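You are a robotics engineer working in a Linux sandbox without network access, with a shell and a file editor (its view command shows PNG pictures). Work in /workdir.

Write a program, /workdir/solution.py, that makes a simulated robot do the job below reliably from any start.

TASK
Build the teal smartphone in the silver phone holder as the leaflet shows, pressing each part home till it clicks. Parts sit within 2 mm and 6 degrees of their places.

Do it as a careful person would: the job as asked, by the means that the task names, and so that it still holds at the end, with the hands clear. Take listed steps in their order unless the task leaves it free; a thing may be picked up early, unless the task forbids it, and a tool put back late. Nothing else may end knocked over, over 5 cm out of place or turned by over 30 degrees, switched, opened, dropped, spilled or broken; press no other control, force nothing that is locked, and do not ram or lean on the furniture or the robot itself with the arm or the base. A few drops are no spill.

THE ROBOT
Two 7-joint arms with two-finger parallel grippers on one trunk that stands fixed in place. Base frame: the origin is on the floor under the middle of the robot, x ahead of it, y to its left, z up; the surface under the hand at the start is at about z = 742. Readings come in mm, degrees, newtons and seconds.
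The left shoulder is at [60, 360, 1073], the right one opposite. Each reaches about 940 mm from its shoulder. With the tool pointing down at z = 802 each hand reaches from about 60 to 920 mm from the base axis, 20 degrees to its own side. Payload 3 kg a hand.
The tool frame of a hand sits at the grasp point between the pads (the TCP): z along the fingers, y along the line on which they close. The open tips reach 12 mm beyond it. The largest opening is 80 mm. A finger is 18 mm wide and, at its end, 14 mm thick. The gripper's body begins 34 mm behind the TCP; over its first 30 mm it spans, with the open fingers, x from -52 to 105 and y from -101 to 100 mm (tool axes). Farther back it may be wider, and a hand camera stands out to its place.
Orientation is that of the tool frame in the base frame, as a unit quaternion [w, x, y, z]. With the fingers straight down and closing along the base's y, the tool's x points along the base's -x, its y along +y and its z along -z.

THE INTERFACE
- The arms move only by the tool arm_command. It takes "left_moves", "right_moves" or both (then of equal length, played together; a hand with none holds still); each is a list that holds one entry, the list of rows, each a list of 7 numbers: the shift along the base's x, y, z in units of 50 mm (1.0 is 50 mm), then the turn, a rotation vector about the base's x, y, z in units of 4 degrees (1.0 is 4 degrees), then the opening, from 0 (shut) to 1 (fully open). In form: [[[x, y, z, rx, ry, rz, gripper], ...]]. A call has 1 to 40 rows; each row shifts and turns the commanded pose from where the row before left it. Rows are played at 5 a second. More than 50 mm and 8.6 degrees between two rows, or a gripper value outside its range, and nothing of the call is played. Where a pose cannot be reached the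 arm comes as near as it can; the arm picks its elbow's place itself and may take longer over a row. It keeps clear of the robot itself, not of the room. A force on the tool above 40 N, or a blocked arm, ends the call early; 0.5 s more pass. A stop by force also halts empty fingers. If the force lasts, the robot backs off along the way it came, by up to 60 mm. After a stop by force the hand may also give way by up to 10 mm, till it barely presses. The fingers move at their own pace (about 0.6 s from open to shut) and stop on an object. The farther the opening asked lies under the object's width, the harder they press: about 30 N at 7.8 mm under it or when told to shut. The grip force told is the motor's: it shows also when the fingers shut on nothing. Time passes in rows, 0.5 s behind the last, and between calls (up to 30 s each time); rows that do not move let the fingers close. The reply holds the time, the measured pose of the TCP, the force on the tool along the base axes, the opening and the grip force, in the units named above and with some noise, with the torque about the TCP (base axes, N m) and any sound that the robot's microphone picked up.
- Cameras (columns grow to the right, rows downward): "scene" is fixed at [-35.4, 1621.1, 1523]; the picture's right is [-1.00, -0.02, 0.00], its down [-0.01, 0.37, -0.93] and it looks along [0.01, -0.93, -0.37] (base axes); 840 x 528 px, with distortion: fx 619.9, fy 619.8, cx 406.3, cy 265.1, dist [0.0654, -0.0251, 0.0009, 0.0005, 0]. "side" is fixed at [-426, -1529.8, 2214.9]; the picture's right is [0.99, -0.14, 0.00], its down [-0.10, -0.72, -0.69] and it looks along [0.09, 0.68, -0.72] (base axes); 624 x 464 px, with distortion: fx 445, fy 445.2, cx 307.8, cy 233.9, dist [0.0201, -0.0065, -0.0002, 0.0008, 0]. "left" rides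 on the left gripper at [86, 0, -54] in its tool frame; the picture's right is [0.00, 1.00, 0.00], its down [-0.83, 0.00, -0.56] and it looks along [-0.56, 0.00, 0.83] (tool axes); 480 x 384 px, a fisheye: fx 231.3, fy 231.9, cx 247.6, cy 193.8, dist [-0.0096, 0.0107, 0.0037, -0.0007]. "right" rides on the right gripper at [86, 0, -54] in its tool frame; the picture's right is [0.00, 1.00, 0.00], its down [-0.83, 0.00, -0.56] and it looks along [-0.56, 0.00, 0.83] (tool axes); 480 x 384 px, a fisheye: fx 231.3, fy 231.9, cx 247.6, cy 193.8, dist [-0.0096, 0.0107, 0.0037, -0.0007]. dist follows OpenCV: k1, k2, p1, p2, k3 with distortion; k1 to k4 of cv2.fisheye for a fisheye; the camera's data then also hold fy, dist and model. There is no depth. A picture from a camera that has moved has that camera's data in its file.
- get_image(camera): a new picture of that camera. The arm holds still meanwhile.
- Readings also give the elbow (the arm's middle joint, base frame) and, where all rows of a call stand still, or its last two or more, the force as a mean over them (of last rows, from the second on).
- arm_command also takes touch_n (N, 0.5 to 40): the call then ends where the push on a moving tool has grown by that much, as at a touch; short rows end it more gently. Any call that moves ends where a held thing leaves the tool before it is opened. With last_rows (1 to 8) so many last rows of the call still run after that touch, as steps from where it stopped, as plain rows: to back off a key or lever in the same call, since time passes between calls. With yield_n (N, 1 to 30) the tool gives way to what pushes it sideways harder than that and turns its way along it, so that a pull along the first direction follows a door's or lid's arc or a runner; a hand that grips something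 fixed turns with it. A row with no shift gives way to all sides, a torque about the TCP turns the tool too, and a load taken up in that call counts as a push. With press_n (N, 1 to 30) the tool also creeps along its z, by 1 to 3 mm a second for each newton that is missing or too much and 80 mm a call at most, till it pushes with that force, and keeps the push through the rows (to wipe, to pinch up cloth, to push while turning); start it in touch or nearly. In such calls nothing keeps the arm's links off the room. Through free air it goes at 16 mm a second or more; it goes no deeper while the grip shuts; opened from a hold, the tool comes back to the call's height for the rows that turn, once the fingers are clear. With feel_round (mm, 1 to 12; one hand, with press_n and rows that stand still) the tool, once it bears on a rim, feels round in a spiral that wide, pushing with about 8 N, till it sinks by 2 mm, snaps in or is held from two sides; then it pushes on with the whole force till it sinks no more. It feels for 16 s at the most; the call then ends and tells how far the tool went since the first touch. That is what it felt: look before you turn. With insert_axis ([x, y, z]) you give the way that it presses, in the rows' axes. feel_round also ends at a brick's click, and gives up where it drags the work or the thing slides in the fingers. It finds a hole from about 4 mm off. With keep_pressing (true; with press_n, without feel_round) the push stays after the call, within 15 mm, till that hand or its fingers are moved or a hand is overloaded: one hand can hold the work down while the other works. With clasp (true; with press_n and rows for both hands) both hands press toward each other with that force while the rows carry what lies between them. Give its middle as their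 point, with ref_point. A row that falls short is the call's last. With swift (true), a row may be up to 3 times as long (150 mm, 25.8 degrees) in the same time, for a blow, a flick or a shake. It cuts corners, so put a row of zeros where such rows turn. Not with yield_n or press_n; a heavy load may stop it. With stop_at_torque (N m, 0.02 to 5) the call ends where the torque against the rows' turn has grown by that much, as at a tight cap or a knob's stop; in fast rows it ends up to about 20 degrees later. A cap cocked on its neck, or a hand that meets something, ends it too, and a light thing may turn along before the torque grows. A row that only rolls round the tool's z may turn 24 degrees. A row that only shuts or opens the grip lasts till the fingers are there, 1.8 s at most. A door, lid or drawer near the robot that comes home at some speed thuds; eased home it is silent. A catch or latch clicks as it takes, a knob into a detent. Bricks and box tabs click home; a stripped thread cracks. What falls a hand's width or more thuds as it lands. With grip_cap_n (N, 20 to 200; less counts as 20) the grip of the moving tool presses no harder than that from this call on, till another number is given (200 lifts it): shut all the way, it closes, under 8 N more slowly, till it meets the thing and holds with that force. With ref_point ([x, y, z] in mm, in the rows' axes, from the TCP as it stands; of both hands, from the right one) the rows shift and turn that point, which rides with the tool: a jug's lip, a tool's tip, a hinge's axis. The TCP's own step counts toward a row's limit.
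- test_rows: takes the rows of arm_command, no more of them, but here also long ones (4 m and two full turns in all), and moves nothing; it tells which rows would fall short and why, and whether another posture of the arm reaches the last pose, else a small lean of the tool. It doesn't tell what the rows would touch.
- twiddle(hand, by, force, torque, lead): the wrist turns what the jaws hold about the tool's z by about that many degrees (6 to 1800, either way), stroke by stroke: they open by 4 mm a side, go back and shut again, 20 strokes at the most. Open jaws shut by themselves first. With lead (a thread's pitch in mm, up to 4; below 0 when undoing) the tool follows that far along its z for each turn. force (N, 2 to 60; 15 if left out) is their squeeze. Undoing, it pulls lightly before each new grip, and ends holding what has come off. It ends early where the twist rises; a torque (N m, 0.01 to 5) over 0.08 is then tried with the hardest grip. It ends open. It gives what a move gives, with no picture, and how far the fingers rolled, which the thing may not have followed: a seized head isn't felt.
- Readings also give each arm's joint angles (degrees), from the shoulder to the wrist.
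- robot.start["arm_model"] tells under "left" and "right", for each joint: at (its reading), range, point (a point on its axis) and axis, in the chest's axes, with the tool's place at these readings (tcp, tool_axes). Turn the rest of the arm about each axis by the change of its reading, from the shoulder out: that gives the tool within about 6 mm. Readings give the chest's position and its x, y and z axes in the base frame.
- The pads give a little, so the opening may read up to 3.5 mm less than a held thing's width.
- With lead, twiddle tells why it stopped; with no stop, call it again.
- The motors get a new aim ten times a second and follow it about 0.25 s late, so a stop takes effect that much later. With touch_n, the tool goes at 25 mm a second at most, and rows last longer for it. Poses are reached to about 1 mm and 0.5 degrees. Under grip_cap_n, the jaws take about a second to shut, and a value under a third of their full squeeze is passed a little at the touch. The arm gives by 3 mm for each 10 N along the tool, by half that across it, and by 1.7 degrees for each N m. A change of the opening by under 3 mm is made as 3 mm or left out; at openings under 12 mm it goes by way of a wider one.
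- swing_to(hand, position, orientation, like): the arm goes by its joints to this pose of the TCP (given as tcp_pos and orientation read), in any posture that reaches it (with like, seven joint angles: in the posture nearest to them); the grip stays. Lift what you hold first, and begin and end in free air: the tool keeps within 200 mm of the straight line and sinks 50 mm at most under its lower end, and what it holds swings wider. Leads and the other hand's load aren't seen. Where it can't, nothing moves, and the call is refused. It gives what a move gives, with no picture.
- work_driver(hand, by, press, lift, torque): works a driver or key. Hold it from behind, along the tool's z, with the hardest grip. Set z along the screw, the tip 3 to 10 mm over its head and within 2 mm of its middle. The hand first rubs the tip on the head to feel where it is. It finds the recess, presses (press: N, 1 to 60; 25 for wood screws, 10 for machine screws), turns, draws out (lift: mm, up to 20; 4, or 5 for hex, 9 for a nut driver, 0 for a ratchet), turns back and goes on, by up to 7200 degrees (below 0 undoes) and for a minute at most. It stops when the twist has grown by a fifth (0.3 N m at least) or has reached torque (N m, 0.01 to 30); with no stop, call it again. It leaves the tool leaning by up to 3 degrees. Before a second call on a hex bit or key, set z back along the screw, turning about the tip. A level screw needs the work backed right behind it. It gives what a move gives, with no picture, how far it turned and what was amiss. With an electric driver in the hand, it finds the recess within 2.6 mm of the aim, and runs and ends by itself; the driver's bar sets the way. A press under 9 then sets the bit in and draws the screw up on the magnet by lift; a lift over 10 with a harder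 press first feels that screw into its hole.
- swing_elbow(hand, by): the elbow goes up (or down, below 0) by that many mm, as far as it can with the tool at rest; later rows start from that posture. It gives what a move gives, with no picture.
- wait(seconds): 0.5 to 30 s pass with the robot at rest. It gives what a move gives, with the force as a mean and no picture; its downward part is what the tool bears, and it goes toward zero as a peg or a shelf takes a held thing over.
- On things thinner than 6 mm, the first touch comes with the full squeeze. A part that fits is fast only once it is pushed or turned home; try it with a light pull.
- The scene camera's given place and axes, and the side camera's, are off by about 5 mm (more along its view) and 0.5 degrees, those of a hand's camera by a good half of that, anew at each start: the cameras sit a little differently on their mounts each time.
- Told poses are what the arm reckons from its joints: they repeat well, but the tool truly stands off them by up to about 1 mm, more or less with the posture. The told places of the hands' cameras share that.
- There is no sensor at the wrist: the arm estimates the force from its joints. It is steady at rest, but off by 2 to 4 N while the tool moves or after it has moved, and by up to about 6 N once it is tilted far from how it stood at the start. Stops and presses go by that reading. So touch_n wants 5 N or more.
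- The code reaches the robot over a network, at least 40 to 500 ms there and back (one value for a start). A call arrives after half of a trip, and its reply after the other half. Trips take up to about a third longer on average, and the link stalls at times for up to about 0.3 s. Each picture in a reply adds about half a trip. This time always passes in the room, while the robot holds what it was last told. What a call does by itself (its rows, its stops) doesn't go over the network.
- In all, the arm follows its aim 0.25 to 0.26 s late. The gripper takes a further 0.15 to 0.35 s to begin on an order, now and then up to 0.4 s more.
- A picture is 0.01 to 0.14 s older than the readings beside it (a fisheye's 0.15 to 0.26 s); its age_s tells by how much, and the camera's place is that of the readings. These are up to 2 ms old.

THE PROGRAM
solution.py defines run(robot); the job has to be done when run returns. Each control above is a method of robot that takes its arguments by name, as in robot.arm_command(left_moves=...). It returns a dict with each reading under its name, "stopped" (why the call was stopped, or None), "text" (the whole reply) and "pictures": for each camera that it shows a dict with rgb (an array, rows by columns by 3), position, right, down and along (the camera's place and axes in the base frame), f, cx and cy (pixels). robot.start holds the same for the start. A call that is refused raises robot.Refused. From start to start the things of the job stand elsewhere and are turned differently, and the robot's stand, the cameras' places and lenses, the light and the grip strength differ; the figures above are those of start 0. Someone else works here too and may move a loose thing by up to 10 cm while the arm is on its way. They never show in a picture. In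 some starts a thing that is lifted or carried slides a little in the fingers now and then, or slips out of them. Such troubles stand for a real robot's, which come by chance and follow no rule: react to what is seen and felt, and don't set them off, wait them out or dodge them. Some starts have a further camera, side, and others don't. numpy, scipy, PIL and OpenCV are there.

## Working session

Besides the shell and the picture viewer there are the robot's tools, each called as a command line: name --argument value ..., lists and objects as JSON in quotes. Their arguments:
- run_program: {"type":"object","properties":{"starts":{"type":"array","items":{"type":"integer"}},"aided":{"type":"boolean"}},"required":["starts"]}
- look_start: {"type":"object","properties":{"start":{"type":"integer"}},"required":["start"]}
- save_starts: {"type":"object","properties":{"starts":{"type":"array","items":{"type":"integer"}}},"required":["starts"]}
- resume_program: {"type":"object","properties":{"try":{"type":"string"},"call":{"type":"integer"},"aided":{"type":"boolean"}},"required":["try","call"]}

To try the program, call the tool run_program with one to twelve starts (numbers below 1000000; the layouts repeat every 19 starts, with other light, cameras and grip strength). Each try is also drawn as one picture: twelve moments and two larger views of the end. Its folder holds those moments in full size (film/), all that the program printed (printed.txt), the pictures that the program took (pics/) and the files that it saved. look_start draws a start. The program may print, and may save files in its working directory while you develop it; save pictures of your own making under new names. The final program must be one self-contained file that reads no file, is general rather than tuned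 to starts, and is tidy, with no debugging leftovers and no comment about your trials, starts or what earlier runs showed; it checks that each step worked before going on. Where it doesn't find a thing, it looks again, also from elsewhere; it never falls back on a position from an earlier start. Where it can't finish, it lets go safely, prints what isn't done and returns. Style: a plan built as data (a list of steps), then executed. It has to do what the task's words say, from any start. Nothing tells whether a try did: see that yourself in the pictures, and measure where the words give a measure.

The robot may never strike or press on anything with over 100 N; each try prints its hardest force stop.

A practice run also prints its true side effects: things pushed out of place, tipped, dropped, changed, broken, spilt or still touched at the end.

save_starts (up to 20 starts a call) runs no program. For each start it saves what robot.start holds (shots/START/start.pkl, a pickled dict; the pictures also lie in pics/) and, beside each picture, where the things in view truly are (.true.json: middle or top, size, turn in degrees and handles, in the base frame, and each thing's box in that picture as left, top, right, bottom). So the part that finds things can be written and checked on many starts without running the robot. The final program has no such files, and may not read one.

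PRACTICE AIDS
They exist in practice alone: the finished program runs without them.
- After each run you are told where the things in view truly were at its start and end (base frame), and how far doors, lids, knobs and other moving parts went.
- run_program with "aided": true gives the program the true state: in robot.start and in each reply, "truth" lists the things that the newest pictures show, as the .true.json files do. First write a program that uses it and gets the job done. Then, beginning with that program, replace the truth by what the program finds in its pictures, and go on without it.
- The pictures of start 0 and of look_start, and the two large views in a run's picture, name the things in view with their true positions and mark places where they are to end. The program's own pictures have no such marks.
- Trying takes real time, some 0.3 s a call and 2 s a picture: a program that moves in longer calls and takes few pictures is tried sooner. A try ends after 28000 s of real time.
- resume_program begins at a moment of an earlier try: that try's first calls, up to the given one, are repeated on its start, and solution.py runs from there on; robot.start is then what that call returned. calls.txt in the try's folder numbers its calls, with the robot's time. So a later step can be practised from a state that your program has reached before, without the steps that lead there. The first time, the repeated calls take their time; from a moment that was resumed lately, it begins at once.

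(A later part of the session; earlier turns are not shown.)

```bash
cd /workdir/dev; cat src/h_builder*
```

```text
# ---------------------------------------------------------------- doing the job

ROUNDS_A_STEP = 14
LIGHT_PRESS, FIRM_PRESS, BRACE_ROCK = 8.0, 29.0, 1.5
SOFT_SQUEEZE, LEAST_SQUEEZE = 4.5, 9.0
SLIDE_PIXELS = 2


class Builder:
    """Carries out the plan's steps with whichever hand suits, one hand at a time."""

    def __init__(self, robot):
        self.sounds = Counter()
        self.hands = [Hand(robot, name, self.sounds) for name in ("left", "right")]
        self.bench, self.planner, self.hand = None, None, None

    # Moving

    def use(self, hand):
        if hand is not self.hand:
            self.park()
        self.hand = hand

    def park(self):
        if self.hand:
            cramped = self.hand.cramped()
            self.travel(pose(380, self.hand.side * 580, SURVEY + 80))
            if cramped or self.hand.cramped():
                self.hand.unwind()
        self.hand = None

    def travel(self, target, opening=None):
        hand = self.hand
        hand.move(*self.planner.way(hand, target), opening=opening, stride=20 if hand.load else 40, still=2)
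        hand.raise_elbow()
        if target[2, 3] < HOVER:
            hand.move(target, stride=10, touch_n=SAFE_TOUCH)

    def rise(self):
        self.hand.move(at_height(self.hand.aim, max(HOVER, self.hand.pose[2, 3])), stride=12)

    def look_from(self, station):
        self.travel(self.planner.station(self.hand, station), FULL_OPENING)
        return self.hand.look()

    # Getting to know the bench

    def overview(self):
        """Finds the holder and the leaflet from high up."""
        views = []
        for hand in self.hands:
            lifted, high = (at_height(hand.aim, max(height, hand.aim[2, 3])) for height in (HOVER, OVERVIEW))
            hand.move(lifted, hand.within_reach(high), opening=FULL_OPENING, late=2)
        for stations in (((450, 200), (620, 200)), ((540, 320), (680, 320), (540, 150))):
            for hand in self.hands:
                own = []
                for x, y in stations:
                    hand.move(pose(x, hand.side * y, OVERVIEW), still=2)
                    own.append(hand.look())
                tint = mat_tint(own)
                hand.tint = hand.tint * tint
                for view in own:
                    view.rgb *= tint
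                views += own
            holder = find_holder(views)
            if holder.merit > LEAST_MERIT:
                holder = Thing(HOLDER, holder.pose)
                return Bench(holder, Thing(LEAFLET, find_leaflet(views, holder).pose))
        raise Setback("the holder was not found")

    def calibrate_camera(self):
        """Looks at the holder from all sides to learn how the hand's camera truly sits."""
        hand, (x, y) = self.hand, self.bench.holder.pose[:2, 3]
        stations = ((130, 135), (85, 135), (85, 55), (85, -35), (85, -125), (130, -125))
        views = [self.look_from(hand.posed(x, y, TABLE + height, wrist)) for height, wrist in stations]
        correction, self.bench.holder.pose = calibrate(views, self.bench.holder)
        hand.correction = hand.correction @ correction

    def calibrate_height(self):
        """Learns at which of its readings the fingertips meet the holder's pad, if the hand gets there."""
        pads = [self.bench.holder.pose @ pose(0, y, PAD_TOP, yaw) for y in (0, -35) for yaw in (0, 180)]
        costs = self.planner.hindrance(self.hand, pads, (0,), [], 0)
        if np.isfinite(costs.min()):
            pad = pads[costs.argmin()]
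            self.travel(raised(pad, 8), 0)
            height = self.hand.sink(raised(pad, -6)) - 6
            self.rise()
            self.hand.datum += np.clip(height, -2, 2)

    def survey(self, spots, height):
        """Views of the table from above those spots, each taken by the nearer hand."""
        views = []
        for hand in sorted(self.hands, key=lambda one: one is not self.hand):
            for spot in spots:
                if hand is min(self.hands, key=lambda one: one.stretch(pose(*spot))):
                    self.use(hand)
                    views.append(self.look_from(pose(*spot, height)).without([self.bench.leaflet], 4))
        return views

    def survey_all(self, shift=(0, 0)):
        rows = [[(x, y) for x in (-130, 20, 160)[::(-1) ** row]] for row, y in enumerate(range(-360, 361, 180))]
        return self.survey(self.bench.holder.pose[:2, 3] + shift + np.concatenate(rows), SURVEY)

    def prepare(self):
        self.bench = self.overview()
        self.planner = Planner(self.bench)
        for self.hand in self.hands:
            self.park()
        for hand in self.hands:
            self.use(hand)
            self.calibrate_camera()
            self.calibrate_height()
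        chart = self.bench.chart(self.survey_all(), TABLE + 9, 2.5)
        self.bench.mat = chart.mat()
        for part in LARGE_PARTS:
            self.bench.seek(chart, part)
        self.bench.gather(chart.views)

    # Finding a part

    def examine(self, thing, step=None):
        """Looks at a loose thing from close by, with the hand that can best bring it to the step's seat,
        or else with the nearer one. Tells whether it is there."""
        def effort(hand):
            grip = self.planner.seating_grip(hand, thing, step) if step else None
            return cost_of(grip) - 1.5 * (hand is self.hand), hand.stretch(thing.pose)

        self.use(min(self.hands, key=effort))
        return self.bench.measure([self.look_from(station) for station in self.planner.close_stations(self.hand, thing)], thing)

    def search_round(self, part, frame):
        """Looks for a part in the neighbourhood of a frame, on the mat and on other things."""
        views = self.survey(frame[:2, 3] + [(-10, -60), (100, -60), (100, 60), (-10, 60)], CLOSE_SURVEY)
        if part.small:
            self.bench.gather(views)
        if self.bench.lacks(part):
            chart = Chart(views, pose(*frame[:2, 3], TABLE + 20), 260, 260, 1.0) if part.small else self.bench.chart(views, TABLE + 9, 2.5)
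            self.bench.seek(chart, part)

    def search_all(self, part, shift):
        """Looks for a part on the whole mat, where it may have been taken for another, and on the phone."""
        views = self.survey_all(shift)
        if part.small:
            self.bench.loose = [thing for thing in self.bench.loose if not thing.part.small or thing.pose[2, 3] > TABLE]
            self.bench.gather(views)
        if part.small and self.bench.lacks(part):
            self.search_round(part, pose(*shift / 2) @ self.bench.holder.pose)
        if self.bench.lacks(part):
            self.bench.seek(self.bench.chart(views, *((TABLE + 3, 1.5) if part.small else (TABLE + 9, 2.5))), part)

    def locate(self, step):
        """The step's part as it lies now, measured from close by."""
        shifts = [np.array([-45, -70]), np.array([45, 70])]
        for attempt in range(14):
            thing = self.bench.likeliest(step.part)
            if thing is None and not shifts:
                break
            if thing is None:
                self.bench.upset = step.part
                self.search_all(step.part, shifts.pop())
            elif self.examine(thing, step if thing.part is step.part else None):
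                if thing.part.name == step.part.name:
                    return thing
            elif attempt < 3 and self.bench.lacks(step.part):
                self.search_round(step.part, thing.pose)
        raise DeadEnd(f"the {step.part.name} was not found")

    # Handling a part

    def reach_down(self, thing, grip):
        """Brings the open fingers round a thing. Where they have to go nearly down to the table, they feel for it.
        Flat fingertips would jar on it as they close, so they rise just clear of it again."""
        hand, target = self.hand, thing.pose @ grip.hold
        above = raised(target, thing.part.handle.top - grip.hold[2, 3] + 2.5)
        self.travel(raised(above, 3), grip.opening)
        hand.settle(above)
        tips = apply(target, finger_points(grip.opening))[:, 2].min() - TABLE
        if tips < 1 and thing.pose[2, 3] == TABLE:
            height = hand.sink(raised(target, -tips - 4)) - 4
            hand.ease_off()
            if tilt_of(target) < 1:
                hand.lift_off()
        else:
            height = hand.sink(target)
        if height > 1.2:
            raise Setback("a finger landed on something")

    def grasp(self, thing, grip):
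        """Takes a thing. The fingers meet it softly, since a hard first touch flicks low parts away."""
        hand = self.hand
        thing.fumbles.append(grip.hold)
        self.reach_down(thing, grip)
        for more in np.arange(0, grip.play + 3, 3.2):
            hand.set_fingers(max(grip.width - SOFT_SQUEEZE - more, 0))
            if hand.squeeze > LEAST_SQUEEZE:
                break
        if not thing.part.small:
            hand.set_fingers(0)
        if not hand.holds_something() or not -3.5 - grip.play < hand.width - grip.width < 0.8:
            hand.set_fingers(grip.opening)
            raise Setback("the fingers did not close on it squarely")
        hand.load, hand.grip, thing.fumbles = thing, grip, []

    def release(self, target):
        """Lowers the load till the hand is at the target or meets something, eases off and lets go."""
        hand = self.hand
        try:
            if hand.sink(target) > 0.2:
                hand.ease_off()
        finally:
            hand.load.pose = hand.pose @ inverse(hand.grip.hold)
            hand.load = None
            hand.set_fingers(max(hand.grip.width + RELEASE, NARROWEST))
        self.rise()

    def put_down(self):
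        hand, thing = self.hand, self.hand.load
        spot = self.planner.free_spot(self.hands, hand)
        self.travel(raised(spot, 8))
        self.release(raised(spot, -4))
        thing.pose = at_height(levelled(thing.pose), TABLE)

    def set_aside(self, thing):
        grip = self.planner.any_grip(self.hand, thing)
        if grip is None:
            thing.fumbles.clear()
            raise Setback(f"there is no way to grip the {thing.part.name}")
        self.grasp(thing, grip)
        self.rise()
        self.put_down()

    def roll_over(self, thing, grip):
        """Rolls an overturned thing onto its next face. The hand cannot turn it all the way, so it lets go
        just above the mat while it moves on, and the thing trips over its lower edge."""
        hand = self.hand
        self.grasp(thing, grip)
        self.rise()
        start, end = self.planner.rolling_sweep(hand)
        self.travel(raised(start, 12))
        hand.settle(start, 1.0)
        hand.load = None
        self.bench.loose.remove(thing)
        hand.move(end, opening=grip.width + 12, stride=46, late=1)
        self.rise()
        self.search_round(thing.part, hand.pose)

    def lay(self, step):
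        """Carries the load to its seat, unless it slides in the fingers on the way, and lets go of it there."""
        def held():
            return Thing(step.part, hand.pose @ inverse(hand.grip.hold))

        def target():
            return raised(self.bench.seat(step), PROUD * step.snaps) @ hand.grip.landing @ hand.grip.hold @ pose(y=-aside)

        hand = self.hand
        before, taken = hand.look(), held()
        seen = fit([before], [taken], (1.5, 1.5, FIXED, FIXED, FIXED, FIXED), self.bench.backdrop(hand.load), (1.0, 0.0)).pose
        aside = 0.7 * np.clip((seen - taken.pose)[:3, 3] @ hand.pose[:3, 1], -1.2, 1.2)
        self.rise()
        beside = [at_height(target(), HOVER) @ pose(y=side * 60 * (not step.part.small)) for side in (-1, 1)]
        self.travel(self.planner.station(hand, min(beside, key=hand.stretch)))
        after = hand.look()
        if slide(before, after, Thing(step.part, seen)) > SLIDE_PIXELS:
            raise Setback("it slid in the fingers")
        self.bench.sight_phone([after], held())
        self.travel(raised(target(), 9))
        hand.settle(raised(target(), 5), 0.15)
        self.release(target())

    def snaps(self):
        return self.sounds["snap"] - self.sounds["pop"]

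    def press(self, step, thing):
        """Presses the part down on its seat. Tells whether it went home. A bracing finger comes
        to bear most of the load, so half way the hand rocks over onto the finger that is on the part."""
        hand, before = self.hand, self.snaps()
        target, opening = self.planner.press_pose(hand, step, thing)
        self.travel(raised(target, 7), opening)
        hand.settle(raised(target, 3.5), 0.5)
        rocks, force = (0, BRACE_ROCK) if step.brace else (0,), FIRM_PRESS if step.snaps else LIGHT_PRESS
        for rock in rocks:
            deep = nudged(target, np.r_[0, 0, -3, -rock * self.bench.seat(step)[:3, 0]])
            height = hand.sink(deep, force / len(rocks), lambda: self.snaps() > before) - 3
        self.rise()
        return self.snaps() > before if step.snaps else height < 1

    def free_hand(self):
        """After a setback: puts down what the hand still holds, or looks for what it has lost."""
        hand, load = self.hand, self.hand and self.hand.load
        if load:
            hand.move(still=8, resync=0)
            hand.load = load if hand.holds_something() else None
        if hand and hand.pose[2, 3] < HOVER - 2:
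            self.rise()
        if load and hand.load:
            self.put_down()
        elif load:
            self.bench.loose.remove(load)
            self.search_round(load.part, hand.pose)
        if self.hand and self.hand.cramped():
            self.park()

    def advance(self, step, may_press):
        """Does the next thing that the step needs. Tells whether the part is home, or None if it was only moved."""
        bench, thing = self.bench, self.locate(step)
        upright = thing.part is step.part
        if upright and may_press and bench.offset(step, thing) < IN_PLACE:
            return self.press(step, thing)
        obstacles = bench.lying_on(thing, None) + bench.lying_on(bench.holder, thing)
        if obstacles:
            if self.examine(obstacles[0]):
                self.set_aside(obstacles[0])
            return None
        lies_flat = tilt_of(thing.pose) < 4 and bench.on_mat(thing)
        if upright and lies_flat and (grip := self.planner.seating_grip(self.hand, thing, step)):
            self.grasp(thing, grip)
            self.lay(step)
        elif not upright and lies_flat and (grip := self.planner.rolling_grip(self.hand, thing)):
            bench.upset = step.part
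            self.roll_over(thing, grip)
        else:
            self.set_aside(thing)
        return None

    def do(self, step):
        before, home = self.snaps(), None
        for _ in range(ROUNDS_A_STEP):
            try:
                self.free_hand()
                home = self.advance(step, may_press=home is None)
                if home is False:
                    self.bench.upset = step.part
            except Setback as setback:
                print(f"{step.part.name}: {setback}; trying again")
                self.bench.upset = step.part
            if home or self.snaps() > before:
                self.bench.build(step)
                return
        raise DeadEnd(f"the {step.part.name} did not go home")

    def finish(self):
        with contextlib.suppress(Setback):
            self.free_hand()
        if self.hand and self.hand.load:
            self.release(at_height(self.hand.pose, TABLE))
        self.park()


def insist(action, tries=3):
    for _ in range(tries):
        try:
            return action()
        except Setback as setback:
            print(f"{setback}; trying again")
    raise DeadEnd(f"could not {action.__name__}")


def run(robot):
    builder, steps = Builder(robot), build_plan()
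    try:
        try:
            insist(builder.prepare)
            while steps:
                builder.do(steps[0])
                steps.pop(0)
        finally:
            insist(builder.finish)
    except (DeadEnd, robot.Refused) as trouble:
        print(f"Giving up: {trouble}")
    print("Not fitted: " + ", ".join(step.part.name for step in steps) if steps else "The phone is built.")
```

```bash
cd /workdir/dev; cat src/a_head* src/f_hand*; cat src/c_parts*
```

```text
"""Builds the teal smartphone in its holder, part by part, as the leaflet shows.

Every thing is described as a few coloured prisms. Its pose comes from drawing that
description into the hand cameras' pictures and fitting it to them. Each part is picked,
laid on its socket, checked there, and pressed with the fingertips till it is heard to snap.

Units are mm, degrees and newtons; poses are 4 x 4 matrices. A hand's pose has its origin
between the fingertips, z up the hand, y along the closing line and x away from its camera.
"""
import contextlib
import copy
import itertools
from collections import Counter, namedtuple
from dataclasses import dataclass, field

import cv2
import numpy as np
from numpy.linalg import inv as inverse
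from scipy.ndimage import median_filter
from scipy.optimize import least_squares, linprog
from scipy.spatial.transform import Rotation


# ---------------------------------------------------------------- the hands

TOOL = rigid(np.diag([-1.0, 1.0, -1.0]), (0, 0, 12.5))
FULL_OPENING, FINGER_HALF, FINGER_THICKNESS = 80.0, 9.0, 14.0
ARM_REACH, ARM_NEAREST, ARM_EASY, ARM_ACROSS = 775.0, 255.0, 300.0, 270.0
WRIST_MIDDLE, WRIST_RANGE, WRIST_HEIGHT = -45.0, 150.0, 220.0
ROW_SHIFT, ROW_TURN, ROWS_A_CALL = 50.0, 4.0, 40
LONGEST_TURN = 8.0
CONTACT, SAFE_TOUCH, BUMP_ROOM = 4.0, 12.0, 140.0
GIVE = 0.1
ELBOW_DRIFT, MOST_TWIST = 60.0, 70.0
BODY = np.r_[grid((-20, 20), np.linspace(-101, 101, 9), (46, 110)), grid((-32, 32), (-40, 0, 40), (46,)),
             grid((-106, -72, 53), (-18, 18), (56, 95)), grid((-55, 55), (-55, 55), (140, 200, 260))]


def finger_points(opening):
    """Points on the underside and the flanks of both fingers, in the hand's axes, for one opening or many."""
    tip = grid(np.linspace(-FINGER_HALF, FINGER_HALF, 7), np.linspace(0, FINGER_THICKNESS, 5), (0,))
    flank = grid((-10, 0, 10), (FINGER_THICKNESS,), (15,)) + np.linspace(0, 1, 3)[:, None, None] * (0, 14, 18)
    one = np.r_[tip, flank.reshape(-1, 3)] + np.multiply.outer(opening, [[0, 0.5, 0]])
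    return np.concatenate([one, one * (1, -1, 1)], axis=-2)


class Setback(Exception):
    """A step went wrong in a way that looking again and retrying may mend."""


class DeadEnd(Exception):
    """The job cannot go on."""


class Hand:
    """One arm with its gripper and camera."""

    def __init__(self, robot, name, sounds):
        self.robot, self.name, self.sounds = robot, name, sounds
        self.side = 1 if name == "left" else -1
        self.shoulder = np.array([60.0, self.side * 360.0])
        self.datum, self.correction, self.tint = 0.0, np.eye(4), np.ones(3)
        self.load, self.grip, self.stuck, self.bumps = None, None, False, []
        self.read(robot.start)
        self.easy_joints = self.joints
        self.aim, self.opening = self.pose, min(self.width, FULL_OPENING)

    def read(self, reply):
        tool = rigid(Rotation.from_quat(np.roll(reply[f"{self.name}_orientation"], -1)).as_matrix(), reply[f"{self.name}_tcp_pos"])
        self.pose = raised(tool @ inverse(TOOL), -self.datum)
        self.force, self.joints = np.array(reply[f"{self.name}_force"]), list(reply[f"{self.name}_joint angles"])
        self.width, self.squeeze = reply[f"{self.name}_grip_width"], reply[f"{self.name}_finger_force"]
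        self.elbow = np.array(reply[f"{self.name}_elbow"])
        self.listen(reply)

    def listen(self, reply):
        self.sounds.update((reply.get("heard") or "").replace(",", " ").split())

    def bearing(self, frame):
        x, y = frame[:2, 3] - self.shoulder
        return np.degrees(np.arctan2(y, x))

    def wrist(self, frame):
        """How far the wrist's last joint stands from the middle of its range at that pose."""
        return wrapped(self.side * (yaw_of(frame) - self.bearing(frame)) - WRIST_MIDDLE)

    def heading(self, frame):
        """The pose's yaw, counted the way round that the wrist can go."""
        return self.bearing(frame) + self.side * (self.wrist(frame) + WRIST_MIDDLE)

    def stretch(self, frame):
        return np.linalg.norm(apply(frame, [0, 0, WRIST_HEIGHT])[:2] - self.shoulder)

    def strain(self, frame):
        """Near 0 for a pose that is easily reached, infinite for one that is not reached."""
        stretch, wrist = self.stretch(frame), abs(self.wrist(frame))
        if not ARM_NEAREST < stretch < ARM_REACH or wrist > WRIST_RANGE or -self.side * frame[1, 3] > ARM_ACROSS:
            return np.inf
        return (stretch / ARM_REACH) ** 12 + (wrist / WRIST_RANGE) ** 4

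    def detour(self, spot):
        """How far off a spot is. One near a place where the hand has bumped into something counts as far off."""
        return apart(spot, self.pose) + sum(10 * max(BUMP_ROOM - apart(spot, bump), 0) for bump in self.bumps)

    def within_reach(self, frame):
        """The frame, shifted towards the shoulder or away from it till the arm gets there at any height."""
        for _ in range(3):
            stretch = self.stretch(frame)
            frame = pose(*(frame[:2, 3] - self.shoulder) * (np.clip(stretch, ARM_EASY, ARM_REACH - 15) / stretch - 1)) @ frame
        return frame

    def posed(self, x, y, z, wrist):
        """The upright pose at a point with the wrist that far from its middle."""
        return pose(x, y, z, self.bearing(pose(x, y)) + self.side * (WRIST_MIDDLE + wrist))

    def line(self, start, end, stride):
        """Poses a row apart on the straight way between two poses."""
        swing = self.heading(end) - self.heading(start)
        swung = nudged(start, np.r_[0, 0, 0, 0, 0, swing])
        rest = twist_between(swung, end)
        count = int(max(np.linalg.norm(rest[:3]) / stride, np.hypot(swing, np.linalg.norm(rest[3:])) / LONGEST_TURN)) + 1
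        return [nudged(nudged(swung, share * rest), np.r_[0, 0, 0, 0, 0, (share - 1) * swing])
                for share in np.arange(1, count + 1) / count]

    def move(self, *waypoints, opening=None, stride=40.0, still=0, late=0, resync=0.3, **options):
        """Goes through the waypoints, with the new opening from so many rows late on. The arm gives a little, so the
        aim is kept apart from the measured pose; resync is the share of their difference that the next move makes up for."""
        before, self.opening = self.opening, self.opening if opening is None else min(opening, FULL_OPENING)
        poses = [self.aim]
        for waypoint in waypoints:
            poses += self.line(poses[-1], waypoint, stride)
        poses += poses[-1:] * still
        units = np.repeat([ROW_SHIFT, ROW_TURN], 3)
        rows = [[*map(float, twist_between(a @ TOOL, b @ TOOL) / units), float((before if row < late else self.opening) / FULL_OPENING)]
                for row, (a, b) in enumerate(zip(poses, poses[1:]))]
        for first in range(0, len(rows), ROWS_A_CALL):
            reply = self.robot.arm_command(**{f"{self.name}_moves": [rows[first:first + ROWS_A_CALL]]}, **options)
            self.read(reply)
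            if reply["stopped"]:
                self.aim = self.pose
                self.bumps.append(self.pose)
                raise Setback(f"the {self.name} hand was stopped: {reply['stopped']}")
        miss = twist_between(poses[-1], self.pose)
        if resync and (np.linalg.norm(miss[:3]) > 6 or np.linalg.norm(miss[3:]) > 4):
            self.aim, self.stuck = self.pose, True
            raise Setback(f"the {self.name} hand fell short of its aim")
        self.aim = nudged(poses[-1], resync * miss)

    def settle(self, target, within=0.25):
        """Creeps up to a pose in free air, against the joints' friction."""
        for _ in range(5):
            self.move(target, stride=12, resync=0.8)
            miss = twist_between(target, self.pose)
            if np.hypot(*miss[:2]) < within and abs(miss[2]) < 0.4:
                break

    def sink(self, target, force=CONTACT + 1, done=lambda: False):
        """Goes down in small steps till it is at the target, pushes with that force or is done. A load
        bends the arm, so each step also steers the hand back in line. Tells how far above the target it ended."""
        rest, push = self.force, np.zeros(3)
        for _ in range(40):
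            miss = twist_between(self.pose, target)
            if miss[2] > -0.2 or push[2] > force or done():
                break
            step = 0.7 * miss * (1, 1, 0, 1, 1, 0)
            step[:2] += GIVE * push[:2] * (np.linalg.norm(push) > CONTACT)
            step[2] = -2.0 if push[2] > CONTACT else np.clip(miss[2], -1.2, -0.4)
            self.move(nudged(self.aim, step), stride=0.8, resync=0)
            push = self.force - rest
        return self.pose[2, 3] - target[2, 3]

    def ease_off(self):
        """Takes the push off what the hand has met below it."""
        self.move(at_height(self.aim, self.pose[2, 3]), resync=0)

    def lift_off(self):
        """Rises just clear of what the hand rests on."""
        clear = self.pose[2, 3] + 0.35
        for _ in range(12):
            if self.pose[2, 3] < clear:
                self.move(raised(self.aim, 0.5), resync=0)

    def set_fingers(self, opening, still=3):
        self.move(opening=opening, still=still, resync=0)

    def holds_something(self):
        return self.width > 2 and self.squeeze > 3

    def raise_elbow(self):
        """Each move lets the elbow drift sideways a little, and the hand's readings hold best with it on top."""
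        drift = apply(inverse(pose(*self.shoulder, 0, self.bearing(self.pose))), self.elbow)[1]
        if abs(drift) > ELBOW_DRIFT:
            with contextlib.suppress(self.robot.Refused):
                self.read(self.robot.swing_elbow(hand=self.name, by=200))

    def cramped(self):
        """Whether the arm has got into a posture that hinders it."""
        return self.stuck or abs(self.joints[2]) > MOST_TWIST

    def unwind(self):
        """Brings the arm back to an easy posture. The hand swings about meanwhile, so it must be in free air."""
        tool = raised(self.pose, self.datum) @ TOOL
        orientation = np.roll(Rotation.from_matrix(tool[:3, :3]).as_quat(), 1)
        with contextlib.suppress(self.robot.Refused):
            self.read(self.robot.swing_to(hand=self.name, position=tool[:3, 3].tolist(), orientation=orientation.tolist(),
                                          like=self.easy_joints))
        self.aim, self.stuck = self.pose, False

    def look(self):
        reply = self.robot.get_image(camera=self.name)
        self.listen(reply)
        return View(reply["pictures"][self.name], self.pose, self.width, self.correction, self.tint)


# ---------------------------------------------------------------- the things of the job

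COLOURS = dict(
    ground=(140, 135, 110), silver=(140, 148, 148), steel=(130, 138, 135), white=(188, 193, 180), screw=(170, 175, 180),
    frame=(98, 105, 108), rim=(102, 110, 110), foil=(52, 56, 55), text=(105, 110, 108), label=(115, 103, 50),
    black=(27, 30, 28), rubber=(40, 44, 44), plastic=(38, 40, 39), glass=(24, 28, 31), lens=(41, 55, 92),
    yellow=(180, 152, 40), gold=(175, 148, 48), brass=(148, 125, 58), amber=(112, 82, 36), copper=(145, 95, 58),
    red=(138, 48, 34), green=(46, 80, 55), teal=(42, 120, 125), blue=(48, 63, 95), cobalt=(44, 70, 120))
SIDE_SHADE = 0.45
BOARD_TOP, RIM_TOP = 1.3, 2.55
PAD_TOP, FRAME_FLOOR, COVER_TOP, RING_FLOOR = 14.0, 3.3, 10.0, 10.5

# Where a part is gripped and pressed: middle, size, the lowest and highest point for the fingertips,
# and the hand's yaws that close on it (0 closes along the part's y).
Handle = namedtuple("Handle", "x y width length low top yaws")


@dataclass(eq=False)
class Part:
    """A kind of thing. A small one also knows how it looks when it lies upside down or on a side."""
    name: str
    shape: Shape
    handle: Handle = None
    symmetry: int = 1
    overturned: tuple = ()

    @property
    def small(self):
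        return self.shape.radius < 15

    def likes(self, frame):
        """All poses in which the part looks and fits as in this one."""
        return [frame @ pose(yaw=360 * k / self.symmetry) for k in range(self.symmetry)]


@dataclass(eq=False)
class Thing:
    """A part at a pose, with the holds that have failed on it there. While it is not sure which part it is,
    the merits tell how well each kind of part explains its pictures."""
    part: Part
    pose: np.ndarray
    merits: dict = field(default_factory=dict)
    fumbles: list = field(default_factory=list)

    def points(self):
        return apply(self.pose, self.part.shape.points)

    def gaps(self, points):
        return self.part.shape.gaps(apply(inverse(self.pose), points))

    def tops(self, points):
        """How high it stands under each point."""
        local = apply(inverse(self.pose), points)
        local[:, 2] = self.part.shape.tops(local)
        return np.where(local[:, 2] > 0, apply(self.pose, local)[:, 2], 0)


def plain(name, colour, outline, height, symmetry):
    """A small part that shows no marks. It rolls over best when it is gripped across its x."""
    handle = Handle(0, 0, *2 * bounds(outline)[2:], 1.3, height, 90 + np.arange(0, 360, 360 / symmetry))
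    return Part(name, Shape([solid(colour, outline, 0, height)]), handle, symmetry)


def small_part(name, colour, outline, height, marks, yaws, symmetry):
    """A prism with marks on its top."""
    width, length = 2 * bounds(outline)[2:]
    prisms = [solid(colour, outline, 0, height)] + [mark(c, o, height) for c, o in marks]
    upside_down = plain(name, colour, outline if width >= length else outline[::-1, ::-1], height, symmetry)
    on_a_side = [plain(name, colour, rect(a, height), b, 2) for a, b in [(width, length), (length, width)][:1 + (symmetry == 2)]]
    return Part(name, Shape(prisms), Handle(0, 0, width, length, 1.3, height, yaws), symmetry, (upside_down, *on_a_side))


def module(name, colour, width, length, height, *marks):
    return small_part(name, colour, rect(width, length, radius=0.8), height, marks, (0, 90), 4 if width == length else 2)


def button(name, colour, diameter, height, *marks):
    return small_part(name, colour, disc(diameter), height, marks, (0,), 24)


def socket(colour, width, length, x, y):
    return solid(colour, rect(width + 2.5, length + 2.5, x, y), BOARD_TOP, RIM_TOP, rect(width + 0.95, length + 0.95, x, y))


def vents(spacing):
    return [("black", disc(1.1, x, y)) for x in (-spacing, spacing) for y in (-4, 0, 4)]


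def holder_prisms():
    prisms = [solid("silver", rect(93.7, 179.2, radius=7.2), 1.3, 8.45), solid("rubber", rect(43.6, 111.2), 8.45, PAD_TOP),
              mark("yellow", [[-11, 76.8], [11, 76.8], [0, 87.7]], 8.45)]
    for sx, sy in itertools.product((-1, 1), repeat=2):
        prisms += [solid("black", rect(4.84, 23.84, sx * 32.86, sy * 63.18), 8.45, 17.8),
                   solid("black", rect(17, 4.84, sx * 21.94, sy * 72.68), 8.45, 17.8),
                   solid("screw", disc(6.5, sx * 40.6, sy * 83.65), 8.45, 10.8)]
    return prisms


def frame_prisms():
    outline = rect(60, 140, radius=7.7)
    return [solid("glass", outline, 0, 1.7), solid("frame", outline, 1.7, FRAME_FLOOR),
            solid("rim", rect(56.25, 136.1, radius=5.7), FRAME_FLOOR, 5.6, rect(53.8, 133.7, radius=4.7)),
            *[solid("rim", rect(53.8, 0.7, 0, y), FRAME_FLOOR, 4.6) for y in (-42.4, 14.1, 57.85)],
            *[solid("rim", rect(0.7, 8.7, x, 62.5), FRAME_FLOOR, 4.6) for x in (-8.55, 8.55)],
            *[solid("gold", rect(10, 5.8, x, 62.4), FRAME_FLOOR, 3.9) for x in (-16, 16)],
            mark("foil", rect(44, 46, 0, -13.8, 2.5), FRAME_FLOOR), mark("copper", rect(30, 12, 0, 27.9, 1.5), FRAME_FLOOR)]


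def cover_prisms():
    prisms = [solid("teal", rect(60, 140, radius=7.8), 0, COVER_TOP),
              solid("teal", disc(17.6, 0, 16), COVER_TOP, 11.65, disc(15.8, 0, 16))]
    for x in (-16, 0, 16):
        prisms += [solid("steel", disc(14.8, x, 46.7), COVER_TOP, 11.65, disc(12.5, x, 46.7)),
                   mark("plastic", disc(8.8, x, 46.7), COVER_TOP)]
    return prisms


HOLDER = Part("phone holder", Shape(holder_prisms()))
REST = Part("board rest", Shape([solid("black", rect(270, 28.6), 0, 4),
                                 *[solid("rubber", rect(270, 7.5, 0, y), 4, 11) for y in (-10.55, 10.55)]]), symmetry=2)
LEAFLET = Part("leaflet", Shape([solid("white", rect(310, 420, 155, 0), -3, 0)]))
FRAME = Part("phone frame", Shape(frame_prisms()), Handle(0, 0, 60, 140, 1.3, 3.3, (90, 270)))
COVER = Part("back cover", Shape(cover_prisms()), Handle(0, -4, 60, 130, 3, COVER_TOP, (90, 270)))
CHARGING_BOARD = Part("charging board", Shape([
    solid("blue", rect(52.5, 23.1, radius=4), 0, BOARD_TOP), socket("black", 17, 15, -14.45, 0),
    socket("black", 8, 14, 9.63, 0), socket("black", 7, 13, 20.1, 0),
    solid("silver", rect(7.5, 12.4, 0, -4.4), BOARD_TOP, 5.4)]), Handle(0, -4.4, 7.5, 12.4, 3.1, 5.4, (0, 90, 180, 270)))
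MAIN_BOARD = Part("main board", Shape([
    solid("green", rect(52.8, 41.4, radius=2.5), 0, BOARD_TOP), socket("black", 13, 13, -16, 10.5),
    socket("black", 11, 11, 0, 10.5), socket("black", 11, 14, 16, 10.5), socket("steel", 16, 14, -15.6, -10.4),
    socket("steel", 13, 14, 16, -10.4), solid("silver", rect(10, 14, 0.5, -10), BOARD_TOP, 6),
    mark("rubber", rect(6.8, 5.9, 0.5, -11.9), 6)]), Handle(0.5, -10, 10, 14, 3.2, 6, (0, 90, 180, 270)))
BATTERY = Part("battery", Shape([
    solid("plastic", rect(52, 54, radius=2), 0, 6), mark("yellow", rect(52, 9.7, 0, 22.15, 1), 6),
    mark("text", rect(8, 8, 0, -20), 6), mark("text", rect(33, 4.5, 0, 8.5), 6),
    mark("label", rect(29, 4, 0, -10.3), 6)]), Handle(0, 0, 52, 54, 1.8, 6, (90, 270)))
EARPIECE = module("earpiece", "white", 15, 7.4, 6, ("black", rect(10.75, 3.6, radius=1.2)))
RADIO_SHIELD = module("radio shield", "steel", 13, 14, 4.1, *vents(3.5))
PROCESSOR_SHIELD = module("processor shield", "copper", 16, 14, 4.1, *vents(5))
MAIN_CAMERA = module("main camera", "plastic", 13, 13, 6.8, ("steel", disc(9.6)), ("glass", disc(6.5)), ("lens", disc(3.2)))
WIDE_CAMERA = module("wide camera", "brass", 11, 11, 6.15, ("black", disc(9.3)), ("lens", disc(3)))
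ZOOM_CAMERA = module("zoom camera", "cobalt", 11, 14, 6.75, ("black", disc(9.3)), ("lens", disc(3)))
LOUDSPEAKER = module("loudspeaker", "plastic", 17, 15, 6.05,
                     ("silver", rect(13.2, 11.2, radius=2.5)), ("plastic", rect(10.2, 8.2, radius=1.5)))
VIBRATION_UNIT = module("vibration unit", "steel", 8, 14, 4.9, ("amber", rect(5, 8, radius=0.8)))
HEADPHONE_PORT = module("headphone port", "red", 7, 13, 5.4, *[("gold", rect(4, 1.55, 0, y)) for y in (-4, 0, 4)])
LENS_CAP = button("lens cap", "black", 12, 3.8, ("steel", disc(11.2)), ("glass", disc(7.6)), ("lens", disc(3.5)))
READER = button("fingerprint reader", "white", 15, 3.7, ("brass", disc(12)), ("white", disc(11)))

LARGE_PARTS = (COVER, FRAME, REST, MAIN_BOARD, BATTERY, CHARGING_BOARD)
SMALL_PARTS = (EARPIECE, RADIO_SHIELD, PROCESSOR_SHIELD, MAIN_CAMERA, WIDE_CAMERA, ZOOM_CAMERA, LOUDSPEAKER,
               VIBRATION_UNIT, HEADPHONE_PORT, LENS_CAP, READER)


# ---------------------------------------------------------------- the plan

# A part goes to a place on its parent. With a brace, one fingertip holds the phone down at that
# point of the parent while the other presses: a press beyond the holder's pad would tip it.
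Step = namedtuple("Step", "part parent place snaps brace", defaults=(True, None))


def build_plan():
    """The leaflet's panels in order. Within a panel, parts that need more finger room come first."""
    return [
        Step(FRAME, HOLDER, pose(0, 0, PAD_TOP), snaps=False),
        Step(CHARGING_BOARD, FRAME, pose(0, -54.65, FRAME_FLOOR)),
        Step(MAIN_BOARD, FRAME, pose(0, 36, FRAME_FLOOR)),
        Step(EARPIECE, FRAME, pose(0, 62.5, FRAME_FLOOR), brace=(0, 24)),
        Step(RADIO_SHIELD, MAIN_BOARD, pose(16, -10.4, BOARD_TOP)),
        Step(PROCESSOR_SHIELD, MAIN_BOARD, pose(-15.6, -10.4, BOARD_TOP)),
        Step(WIDE_CAMERA, MAIN_BOARD, pose(0, 10.5, BOARD_TOP)),
        Step(MAIN_CAMERA, MAIN_BOARD, pose(-16, 10.5, BOARD_TOP)),
        Step(ZOOM_CAMERA, MAIN_BOARD, pose(16, 10.5, BOARD_TOP)),
        Step(LOUDSPEAKER, CHARGING_BOARD, pose(-14.45, 0, BOARD_TOP)),
        Step(VIBRATION_UNIT, CHARGING_BOARD, pose(9.63, 0, BOARD_TOP)),
        Step(HEADPHONE_PORT, CHARGING_BOARD, pose(20.1, 0, BOARD_TOP)),
        Step(BATTERY, FRAME, pose(0, -14.15, FRAME_FLOOR)),
        Step(COVER, FRAME, pose(0, 0, FRAME_FLOOR)),
        *[Step(LENS_CAP, COVER, pose(x, 46.7, RING_FLOOR)) for x in (0, -16, 16)],
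        Step(READER, COVER, pose(0, 16, RING_FLOOR)),
    ]


STOCK = Counter(step.part.name for step in build_plan())
```

```bash
cd /workdir/dev; cat t36.py; cat tail_log.py; tail -30 ../runs/047_start313/events.txt
```

```text
from t23 import *
class H(Hand):
    def __init__(s,name): s.name=name; s.side=1 if name=='left' else -1; s.shoulder=np.array([60.,s.side*360.])
def bench(b):
    B=Bench(Thing(HOLDER,b['holder']),Thing(LEAFLET,b['leaflet'])); B.mat=b['mat']; B.built=[Thing(PARTS[n],T) for n,T in b['built']]
    B.loose=[Thing(PARTS[n],T) for n,T,m in b['loose']]; return B
if __name__=='__main__':
  for r in ('035_start21','035_start78','035_start97'):
    L=load2(r); B=bench(L[33]['bench']); t=[t for t in B.loose if t.part is RADIO_SHIELD][0]; h=H('right'); print(r,show(t.pose),show(B.leaflet.pose))
    rows=[]
    for lean in (-8,-16,-20,-24,-27,16,24,32,40,45):
        for yaw in np.arange(0,360,7.5):
            g=holds(t.part,[yaw],[0],[LOWEST_TIP],[lean])[0]; F=t.pose@g.hold
            rows.append((round(float(clearance([F],BODY,[B.leaflet])[0]),1),lean,round(yaw_of(F)),round(h.stretch(F)),round(h.wrist(F)),round(g.play,1),bites(t.part,g)))
    rows=[x for x in rows if x[3]<795 and abs(x[4])<155]; rows.sort(reverse=True)
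    for x in rows[:12]: print('  ',x)


import pickle,time,traceback; np.set_printoptions(suppress=True,linewidth=220)
EXTRA=True; LOG=[]; EV=[]; STATE={}; T0=time.time()
def sh(T): return np.r_[T[:3,3],yaw_of(T),tilt_of(T)].round(1).tolist()
def ev(*a): EV.append('%d '%len(LOG)+' '.join(str(x) for x in a))
def wrap(cls,name,after,before=None):
    f=getattr(cls,name)
    def g(self,*a,**k):
        b=before(self,*a,**k) if before else None
        try: r=f(self,*a,**k)
        except Setback as e:
            h=STATE['b'].hand; t=STATE.pop('trace',None)
            if getattr(e,'seen',0)==0: ev('  !',name,str(e)[:110],h and (sh(h.pose),h.width,STATE.get('lastw'),h.joints[2]),t and ' '.join('%.1f/%.0f'%(z,F[2]) for z,F,_,_ in t[-5:]) or ''); e.seen=1
            elif name in('grasp','lay','press','put_down'): ev('  ! in',name)
            raise
        after(self,r,b,*a,**k); return r
    setattr(cls,name,g)
def snap_bench():
    b=STATE['b'].bench
    return b and dict(holder=b.holder.pose,leaflet=b.leaflet.pose,mat=b.mat,built=[(t.part.name,t.pose) for t in b.built],loose=[(t.part.name,t.pose,{p.name:tuple(m) for p,m in t.merits.items()}) for t in b.loose])
def _look(self):
    reply=self.robot.get_image(camera=self.name); self.listen(reply); c=dict(reply['pictures'][self.name])
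    c['rgb']=cv2.imencode('.png',c['rgb'])[1]
    c.update(hand=self.name,H=self.pose,w=self.width,truth=reply.get('truth'),X=self.correction,tint=self.tint,bench=snap_bench(),step=STATE.get('step'),
             tag=traceback.extract_stack(limit=5)[-2].name+'/'+'/'.join(f.name for f in traceback.extract_stack(limit=5)[:-2]),load=self.load and (self.load.part.name,self.grip.hold,self.grip.landing),datum=self.datum,joints=self.joints)
    LOG.append(c); return View(reply['pictures'][self.name],self.pose,self.width,self.correction,self.tint)
Hand.look=_look
_read=Hand.read
def _rd(self,reply):
    _read(self,reply); STATE['clock']=reply.get('clock'); STATE['n']=STATE.get('n',0)+1
    if 'trace' in STATE: STATE['trace'].append((self.pose[2,3],self.force.copy(),reply.get('heard'),self.pose[:2,3]))
    elif reply.get('heard'): ev('  heard',reply['heard'])
Hand.read=_rd
def _sb(self,target,*a,**k): STATE['trace']=[]; return self.force.copy()
def _sa(self,r,f0,target,*a,**k):
    t=STATE.pop('trace'); ev('   sink',' '.join('%.1f/%.0f%s'%(z-target[2,3],F[2]-f0[2],h or '') for z,F,h,_ in t[-9:]),'xy',(self.pose-target)[:2,3].round(1),'F',(self.force-f0)[:2].round(0))
wrap(Hand,'sink',_sa,_sb)
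_judged=judged
def judged(*a,**k):
    r=_judged(*a,**k); STATE['j']=(STATE.get('j',[])+[round(r.merit,2)])[-3:]; return r
def _ma(self,r,b,views,thing):
    st=STATE['stepobj']; rel=inverse(self.seat(st))@thing.pose
    tr=[t for t in (LOG[-1]['truth'] or []) if t['name'].endswith(thing.part.name)]
    tr=min(tr,key=lambda t:np.hypot(*(t['centre'][:2]-thing.pose[:2,3]))) if tr else None
    ev('  measure',STATE['b'].hand.name,b,'>',thing.part.name,r,STATE.get('jm'),sh(thing.pose) if apart(rel,np.eye(4))>8 else ('SEAT',sh(rel),'off %.2f'%self.offset(st,thing)),tr and (tr['centre'][:2],tr['foot_top_z'][0],tr['yaw'],tr['tilt']) or '')
wrap(Bench,'measure',_ma,lambda s,v,t:t.part.name[:6])
def _gb(s,*a,**k): STATE['jm']=STATE.get('j'); return len(s.loose)
wrap(Bench,'gather',lambda s,r,n,*a,**k: len(s.loose)>n and ev('  gather',[(t.part.name[:6],*t.pose[:2,3].round().tolist(),round(float(t.merits[t.part].merit),2)) for t in s.loose[n:]]),_gb)
wrap(Bench,'seek',lambda s,r,n,c,p: ev('  seek',p.name,len(s.loose)>n and sh(s.loose[-1].pose),[(t['centre'][:2],t['foot_top_z'][0],t['yaw'],t['tilt']) for t in LOG[-1]['truth'] or [] if t['name'].endswith(p.name)]),lambda s,*a:len(s.loose))
wrap(Bench,'sight_phone',lambda s,r,b,*a: ev('   phone',twist_between(b,s.holder.pose)[[0,1,5]].round(2),s.built and twist_between(s.holder.pose,s.built[0].pose)[[0,1,5]].round(2)),lambda s,*a:s.holder.pose)
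wrap(Builder,'grasp',lambda s,r,b,t,g: ev('  held w',s.hand.width,s.hand.squeeze),lambda s,t,g: ev('  pick',t.part.name,'cost %.1f'%g.cost,'hold',sh(g.hold),'seatyaw',g.landing is not None and round(yaw_of(g.landing@g.hold)),round(g.width,1),round(g.opening,1)))
wrap(Hand,'unwind',lambda s,r,b: ev('  unwind',s.name,b,s.joints),lambda s:s.joints)
wrap(Hand,'holds_something',lambda s,r,b: (not r or STATE.pop('dbg',0)) and ev('  empty',s.width,s.squeeze))
_slide=slide
def slide(*a):
    r=_slide(*a)
    if r: ev('  slide',r)
    return r
wrap(Builder,'lay',lambda *a:None); wrap(Builder,'press',lambda *a:None); wrap(Hand,'settle',lambda *a:None); wrap(Hand,'set_fingers',lambda *a,**k:None)
wrap(Builder,'put_down',lambda s,r,b: ev('  put down',sh(s.hand.pose)))
wrap(Builder,'calibrate_height',lambda s,r,b: ev('datum',s.hand.name,round(s.hand.datum,2)))
wrap(Builder,'calibrate_camera',lambda s,r,b: ev('cal',s.hand.name,twist_between(np.eye(4),s.hand.correction).round(2),sh(s.bench.holder.pose),sh(s.bench.leaflet.pose)))
wrap(Planner,'press_pose',lambda s,r,b,h,st,t: ev('  press',sh(inverse(s.bench.seat(st))@r[0]),r[1]))
wrap(Hand,'move',lambda *a,**k:None)
_sf=Hand.set_fingers
def sf(s,o,*a,**k):
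    w=s.width; _sf(s,o,*a,**k)
    if 0<w<o-1: STATE['lastw']=w
Hand.set_fingers=sf
def _db(s,st): STATE['step']=st.part.name; STATE['stepobj']=st; ev('==',st.part.name,'t',STATE['clock'],'real %.0f'%(time.time()-T0),'n',STATE['n']); STATE['k']=len(LOG)
wrap(Builder,'do',lambda s,r,b,st: SUM.append('%s:%d'%(st.part.name[:4],len(LOG)-STATE['k'])),_db); SUM=[]
_init=Builder.__init__
def _in(self,robot): STATE['b']=self; _init(self,robot)
Builder.__init__=_in
_run=run
def run(robot):
    try: _run(robot)
    finally:
        print(' '.join(SUM),dict(STATE['b'].sounds),'t',STATE['clock'],'real %.0f cpu %.0f'%(time.time()-T0,time.process_time()))
        open('events.txt','w').write('\n'.join(EV)+'\n'); pickle.dump(LOG,open('log.pkl','wb'))
wrap(Planner,'rolling_sweep',lambda s,r,b,h: ev('  sweep',sh(r[0]),sh(r[1]),h.joints))
62    sink 5.4/0 4.4/0 4.3/2 4.2/4 3.7/7 3.5/10 3.3/13 3.3/16 xy [1.  0.2] F [-4.  3.]
62    sink 3.5/1 3.4/3 3.6/5 3.5/8 2.5/9snap xy [0.9 0.4] F [4. 3.]
62 == radio shield t 700.1 real 861 n 283
64   measure left radio  > radio shield True [1.69, 1.3, 0.0] [655.7, -108.7, 742.0, 144.8, 0.0] ([656.0, -110.0], 742.0, 144.0, 0)
64   pick radio shield cost 1.5 hold [-1.0, 0.0, 1.3, 180.0, 0.0] seatyaw 0 14.0 22.0
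64    sink 4.2/1 3.0/1 2.2/1 0.7/0 0.5/-0 -0.4/-1 xy [ 0.1 -0.4] F [ 0. -0.]
64   held w 13.2 16.5
66    phone [ 0.11 -0.42  0.18] [-0.17 -0.43  0.03]
66    sink 3.7/0 3.0/0 2.0/0 0.9/-0 -0.5/0 xy [0.2 0.3] F [ 0. -0.]
68    phone [ 0.09  0.57 -0.08] [-0.2  -0.27  0.03]
68   measure left radio  > radio shield True [1.57, 1.2, 0.44] ('SEAT', [0.2, -0.2, 1.3, 179.8, 0.2], 'off 0.30') ([705.0, 5.0], 762.0, 90.0, 0)
68   press [1.5, 0.0, 4.1, 0.0, 0.0] 0
68    sink 4.6/0 4.2/2 4.0/5 4.0/8 3.9/11 3.8/14 2.8/16snap xy [ 0.2 -0.2] F [-1. -0.]
68 == processor shield t 796.5 real 945 n 328
70   measure right proces > fingerprint reader False [-8.24, -3.84, 0.0] [787.5, -393.3, 741.8, 2.9, 0.0] ([632.0, -178.0], 742.0, 0.0, 0)
74   seek processor shield [875.7, -420.8, 742.0, 154.4, 0.0] [([877.0, -421.0], 740.0, -25.0, 0)]
76   measure right proces > processor shield True [1.6, 1.01, 0.0] [876.5, -421.4, 742.0, 155.3, 0.0] ([877.0, -421.0], 740.0, -25.0, 0)
78   measure right proces > processor shield True [-0.09, -0.07, 0.0] [876.9, -421.2, 742.0, 155.2, 0.0] ([877.0, -421.0], 740.0, -25.0, 0)
80   measure right proces > processor shield True [-0.05, -0.02, 0.0] [877.1, -421.1, 742.0, 155.2, 0.0] ([877.0, -421.0], 740.0, -25.0, 0)
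82   measure right proces > processor shield True [-0.12, -0.1, 0.0] [876.7, -421.3, 742.0, 155.0, 0.0] ([877.0, -421.0], 740.0, -25.0, 0)
84   measure right proces > processor shield True [-0.09, -0.07, 0.0] [876.8, -421.3, 742.0, 155.5, 0.0] ([877.0, -421.0], 740.0, -25.0, 0)
86   measure right proces > processor shield True [-0.1, -0.09, 0.0] [876.7, -421.4, 742.0, 154.8, 0.0] ([877.0, -421.0], 740.0, -25.0, 0)
88   measure right proces > processor shield True [-0.08, -0.07, 0.0] [876.6, -421.4, 742.0, 154.8, 0.0] ([877.0, -421.0], 740.0, -25.0, 0)
90   measure right proces > processor shield True [-0.08, -0.08, 0.0] [876.7, -421.2, 742.0, 154.8, 0.0] ([877.0, -421.0], 740.0, -25.0, 0)
92   measure right proces > processor shield True [-0.1, -0.09, 0.0] [876.5, -421.1, 742.0, 155.0, 0.0] ([877.0, -421.0], 740.0, -25.0, 0)
94   measure right proces > processor shield True [-0.14, -0.11, 0.0] [876.7, -421.4, 742.0, 155.2, 0.0] ([877.0, -421.0], 740.0, -25.0, 0)
96   measure right proces > processor shield True [-0.08, -0.08, 0.0] [876.8, -421.3, 742.0, 155.3, 0.0] ([877.0, -421.0], 740.0, -25.0, 0)
98   measure right proces > processor shield True [-0.1, -0.07, 0.0] [876.8, -421.3, 742.0, 154.6, 0.0] ([877.0, -421.0], 740.0, -25.0, 0)
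100   measure right proces > processor shield True [-0.1, -0.08, 0.0] [877.0, -421.3, 742.0, 155.0, 0.0] ([877.0, -421.0], 740.0, -25.0, 0)
102   measure right proces > processor shield True [-0.1, -0.07, 0.0] [877.1, -421.2, 742.0, 154.8, 0.0] ([877.0, -421.0], 740.0, -25.0, 0)
```

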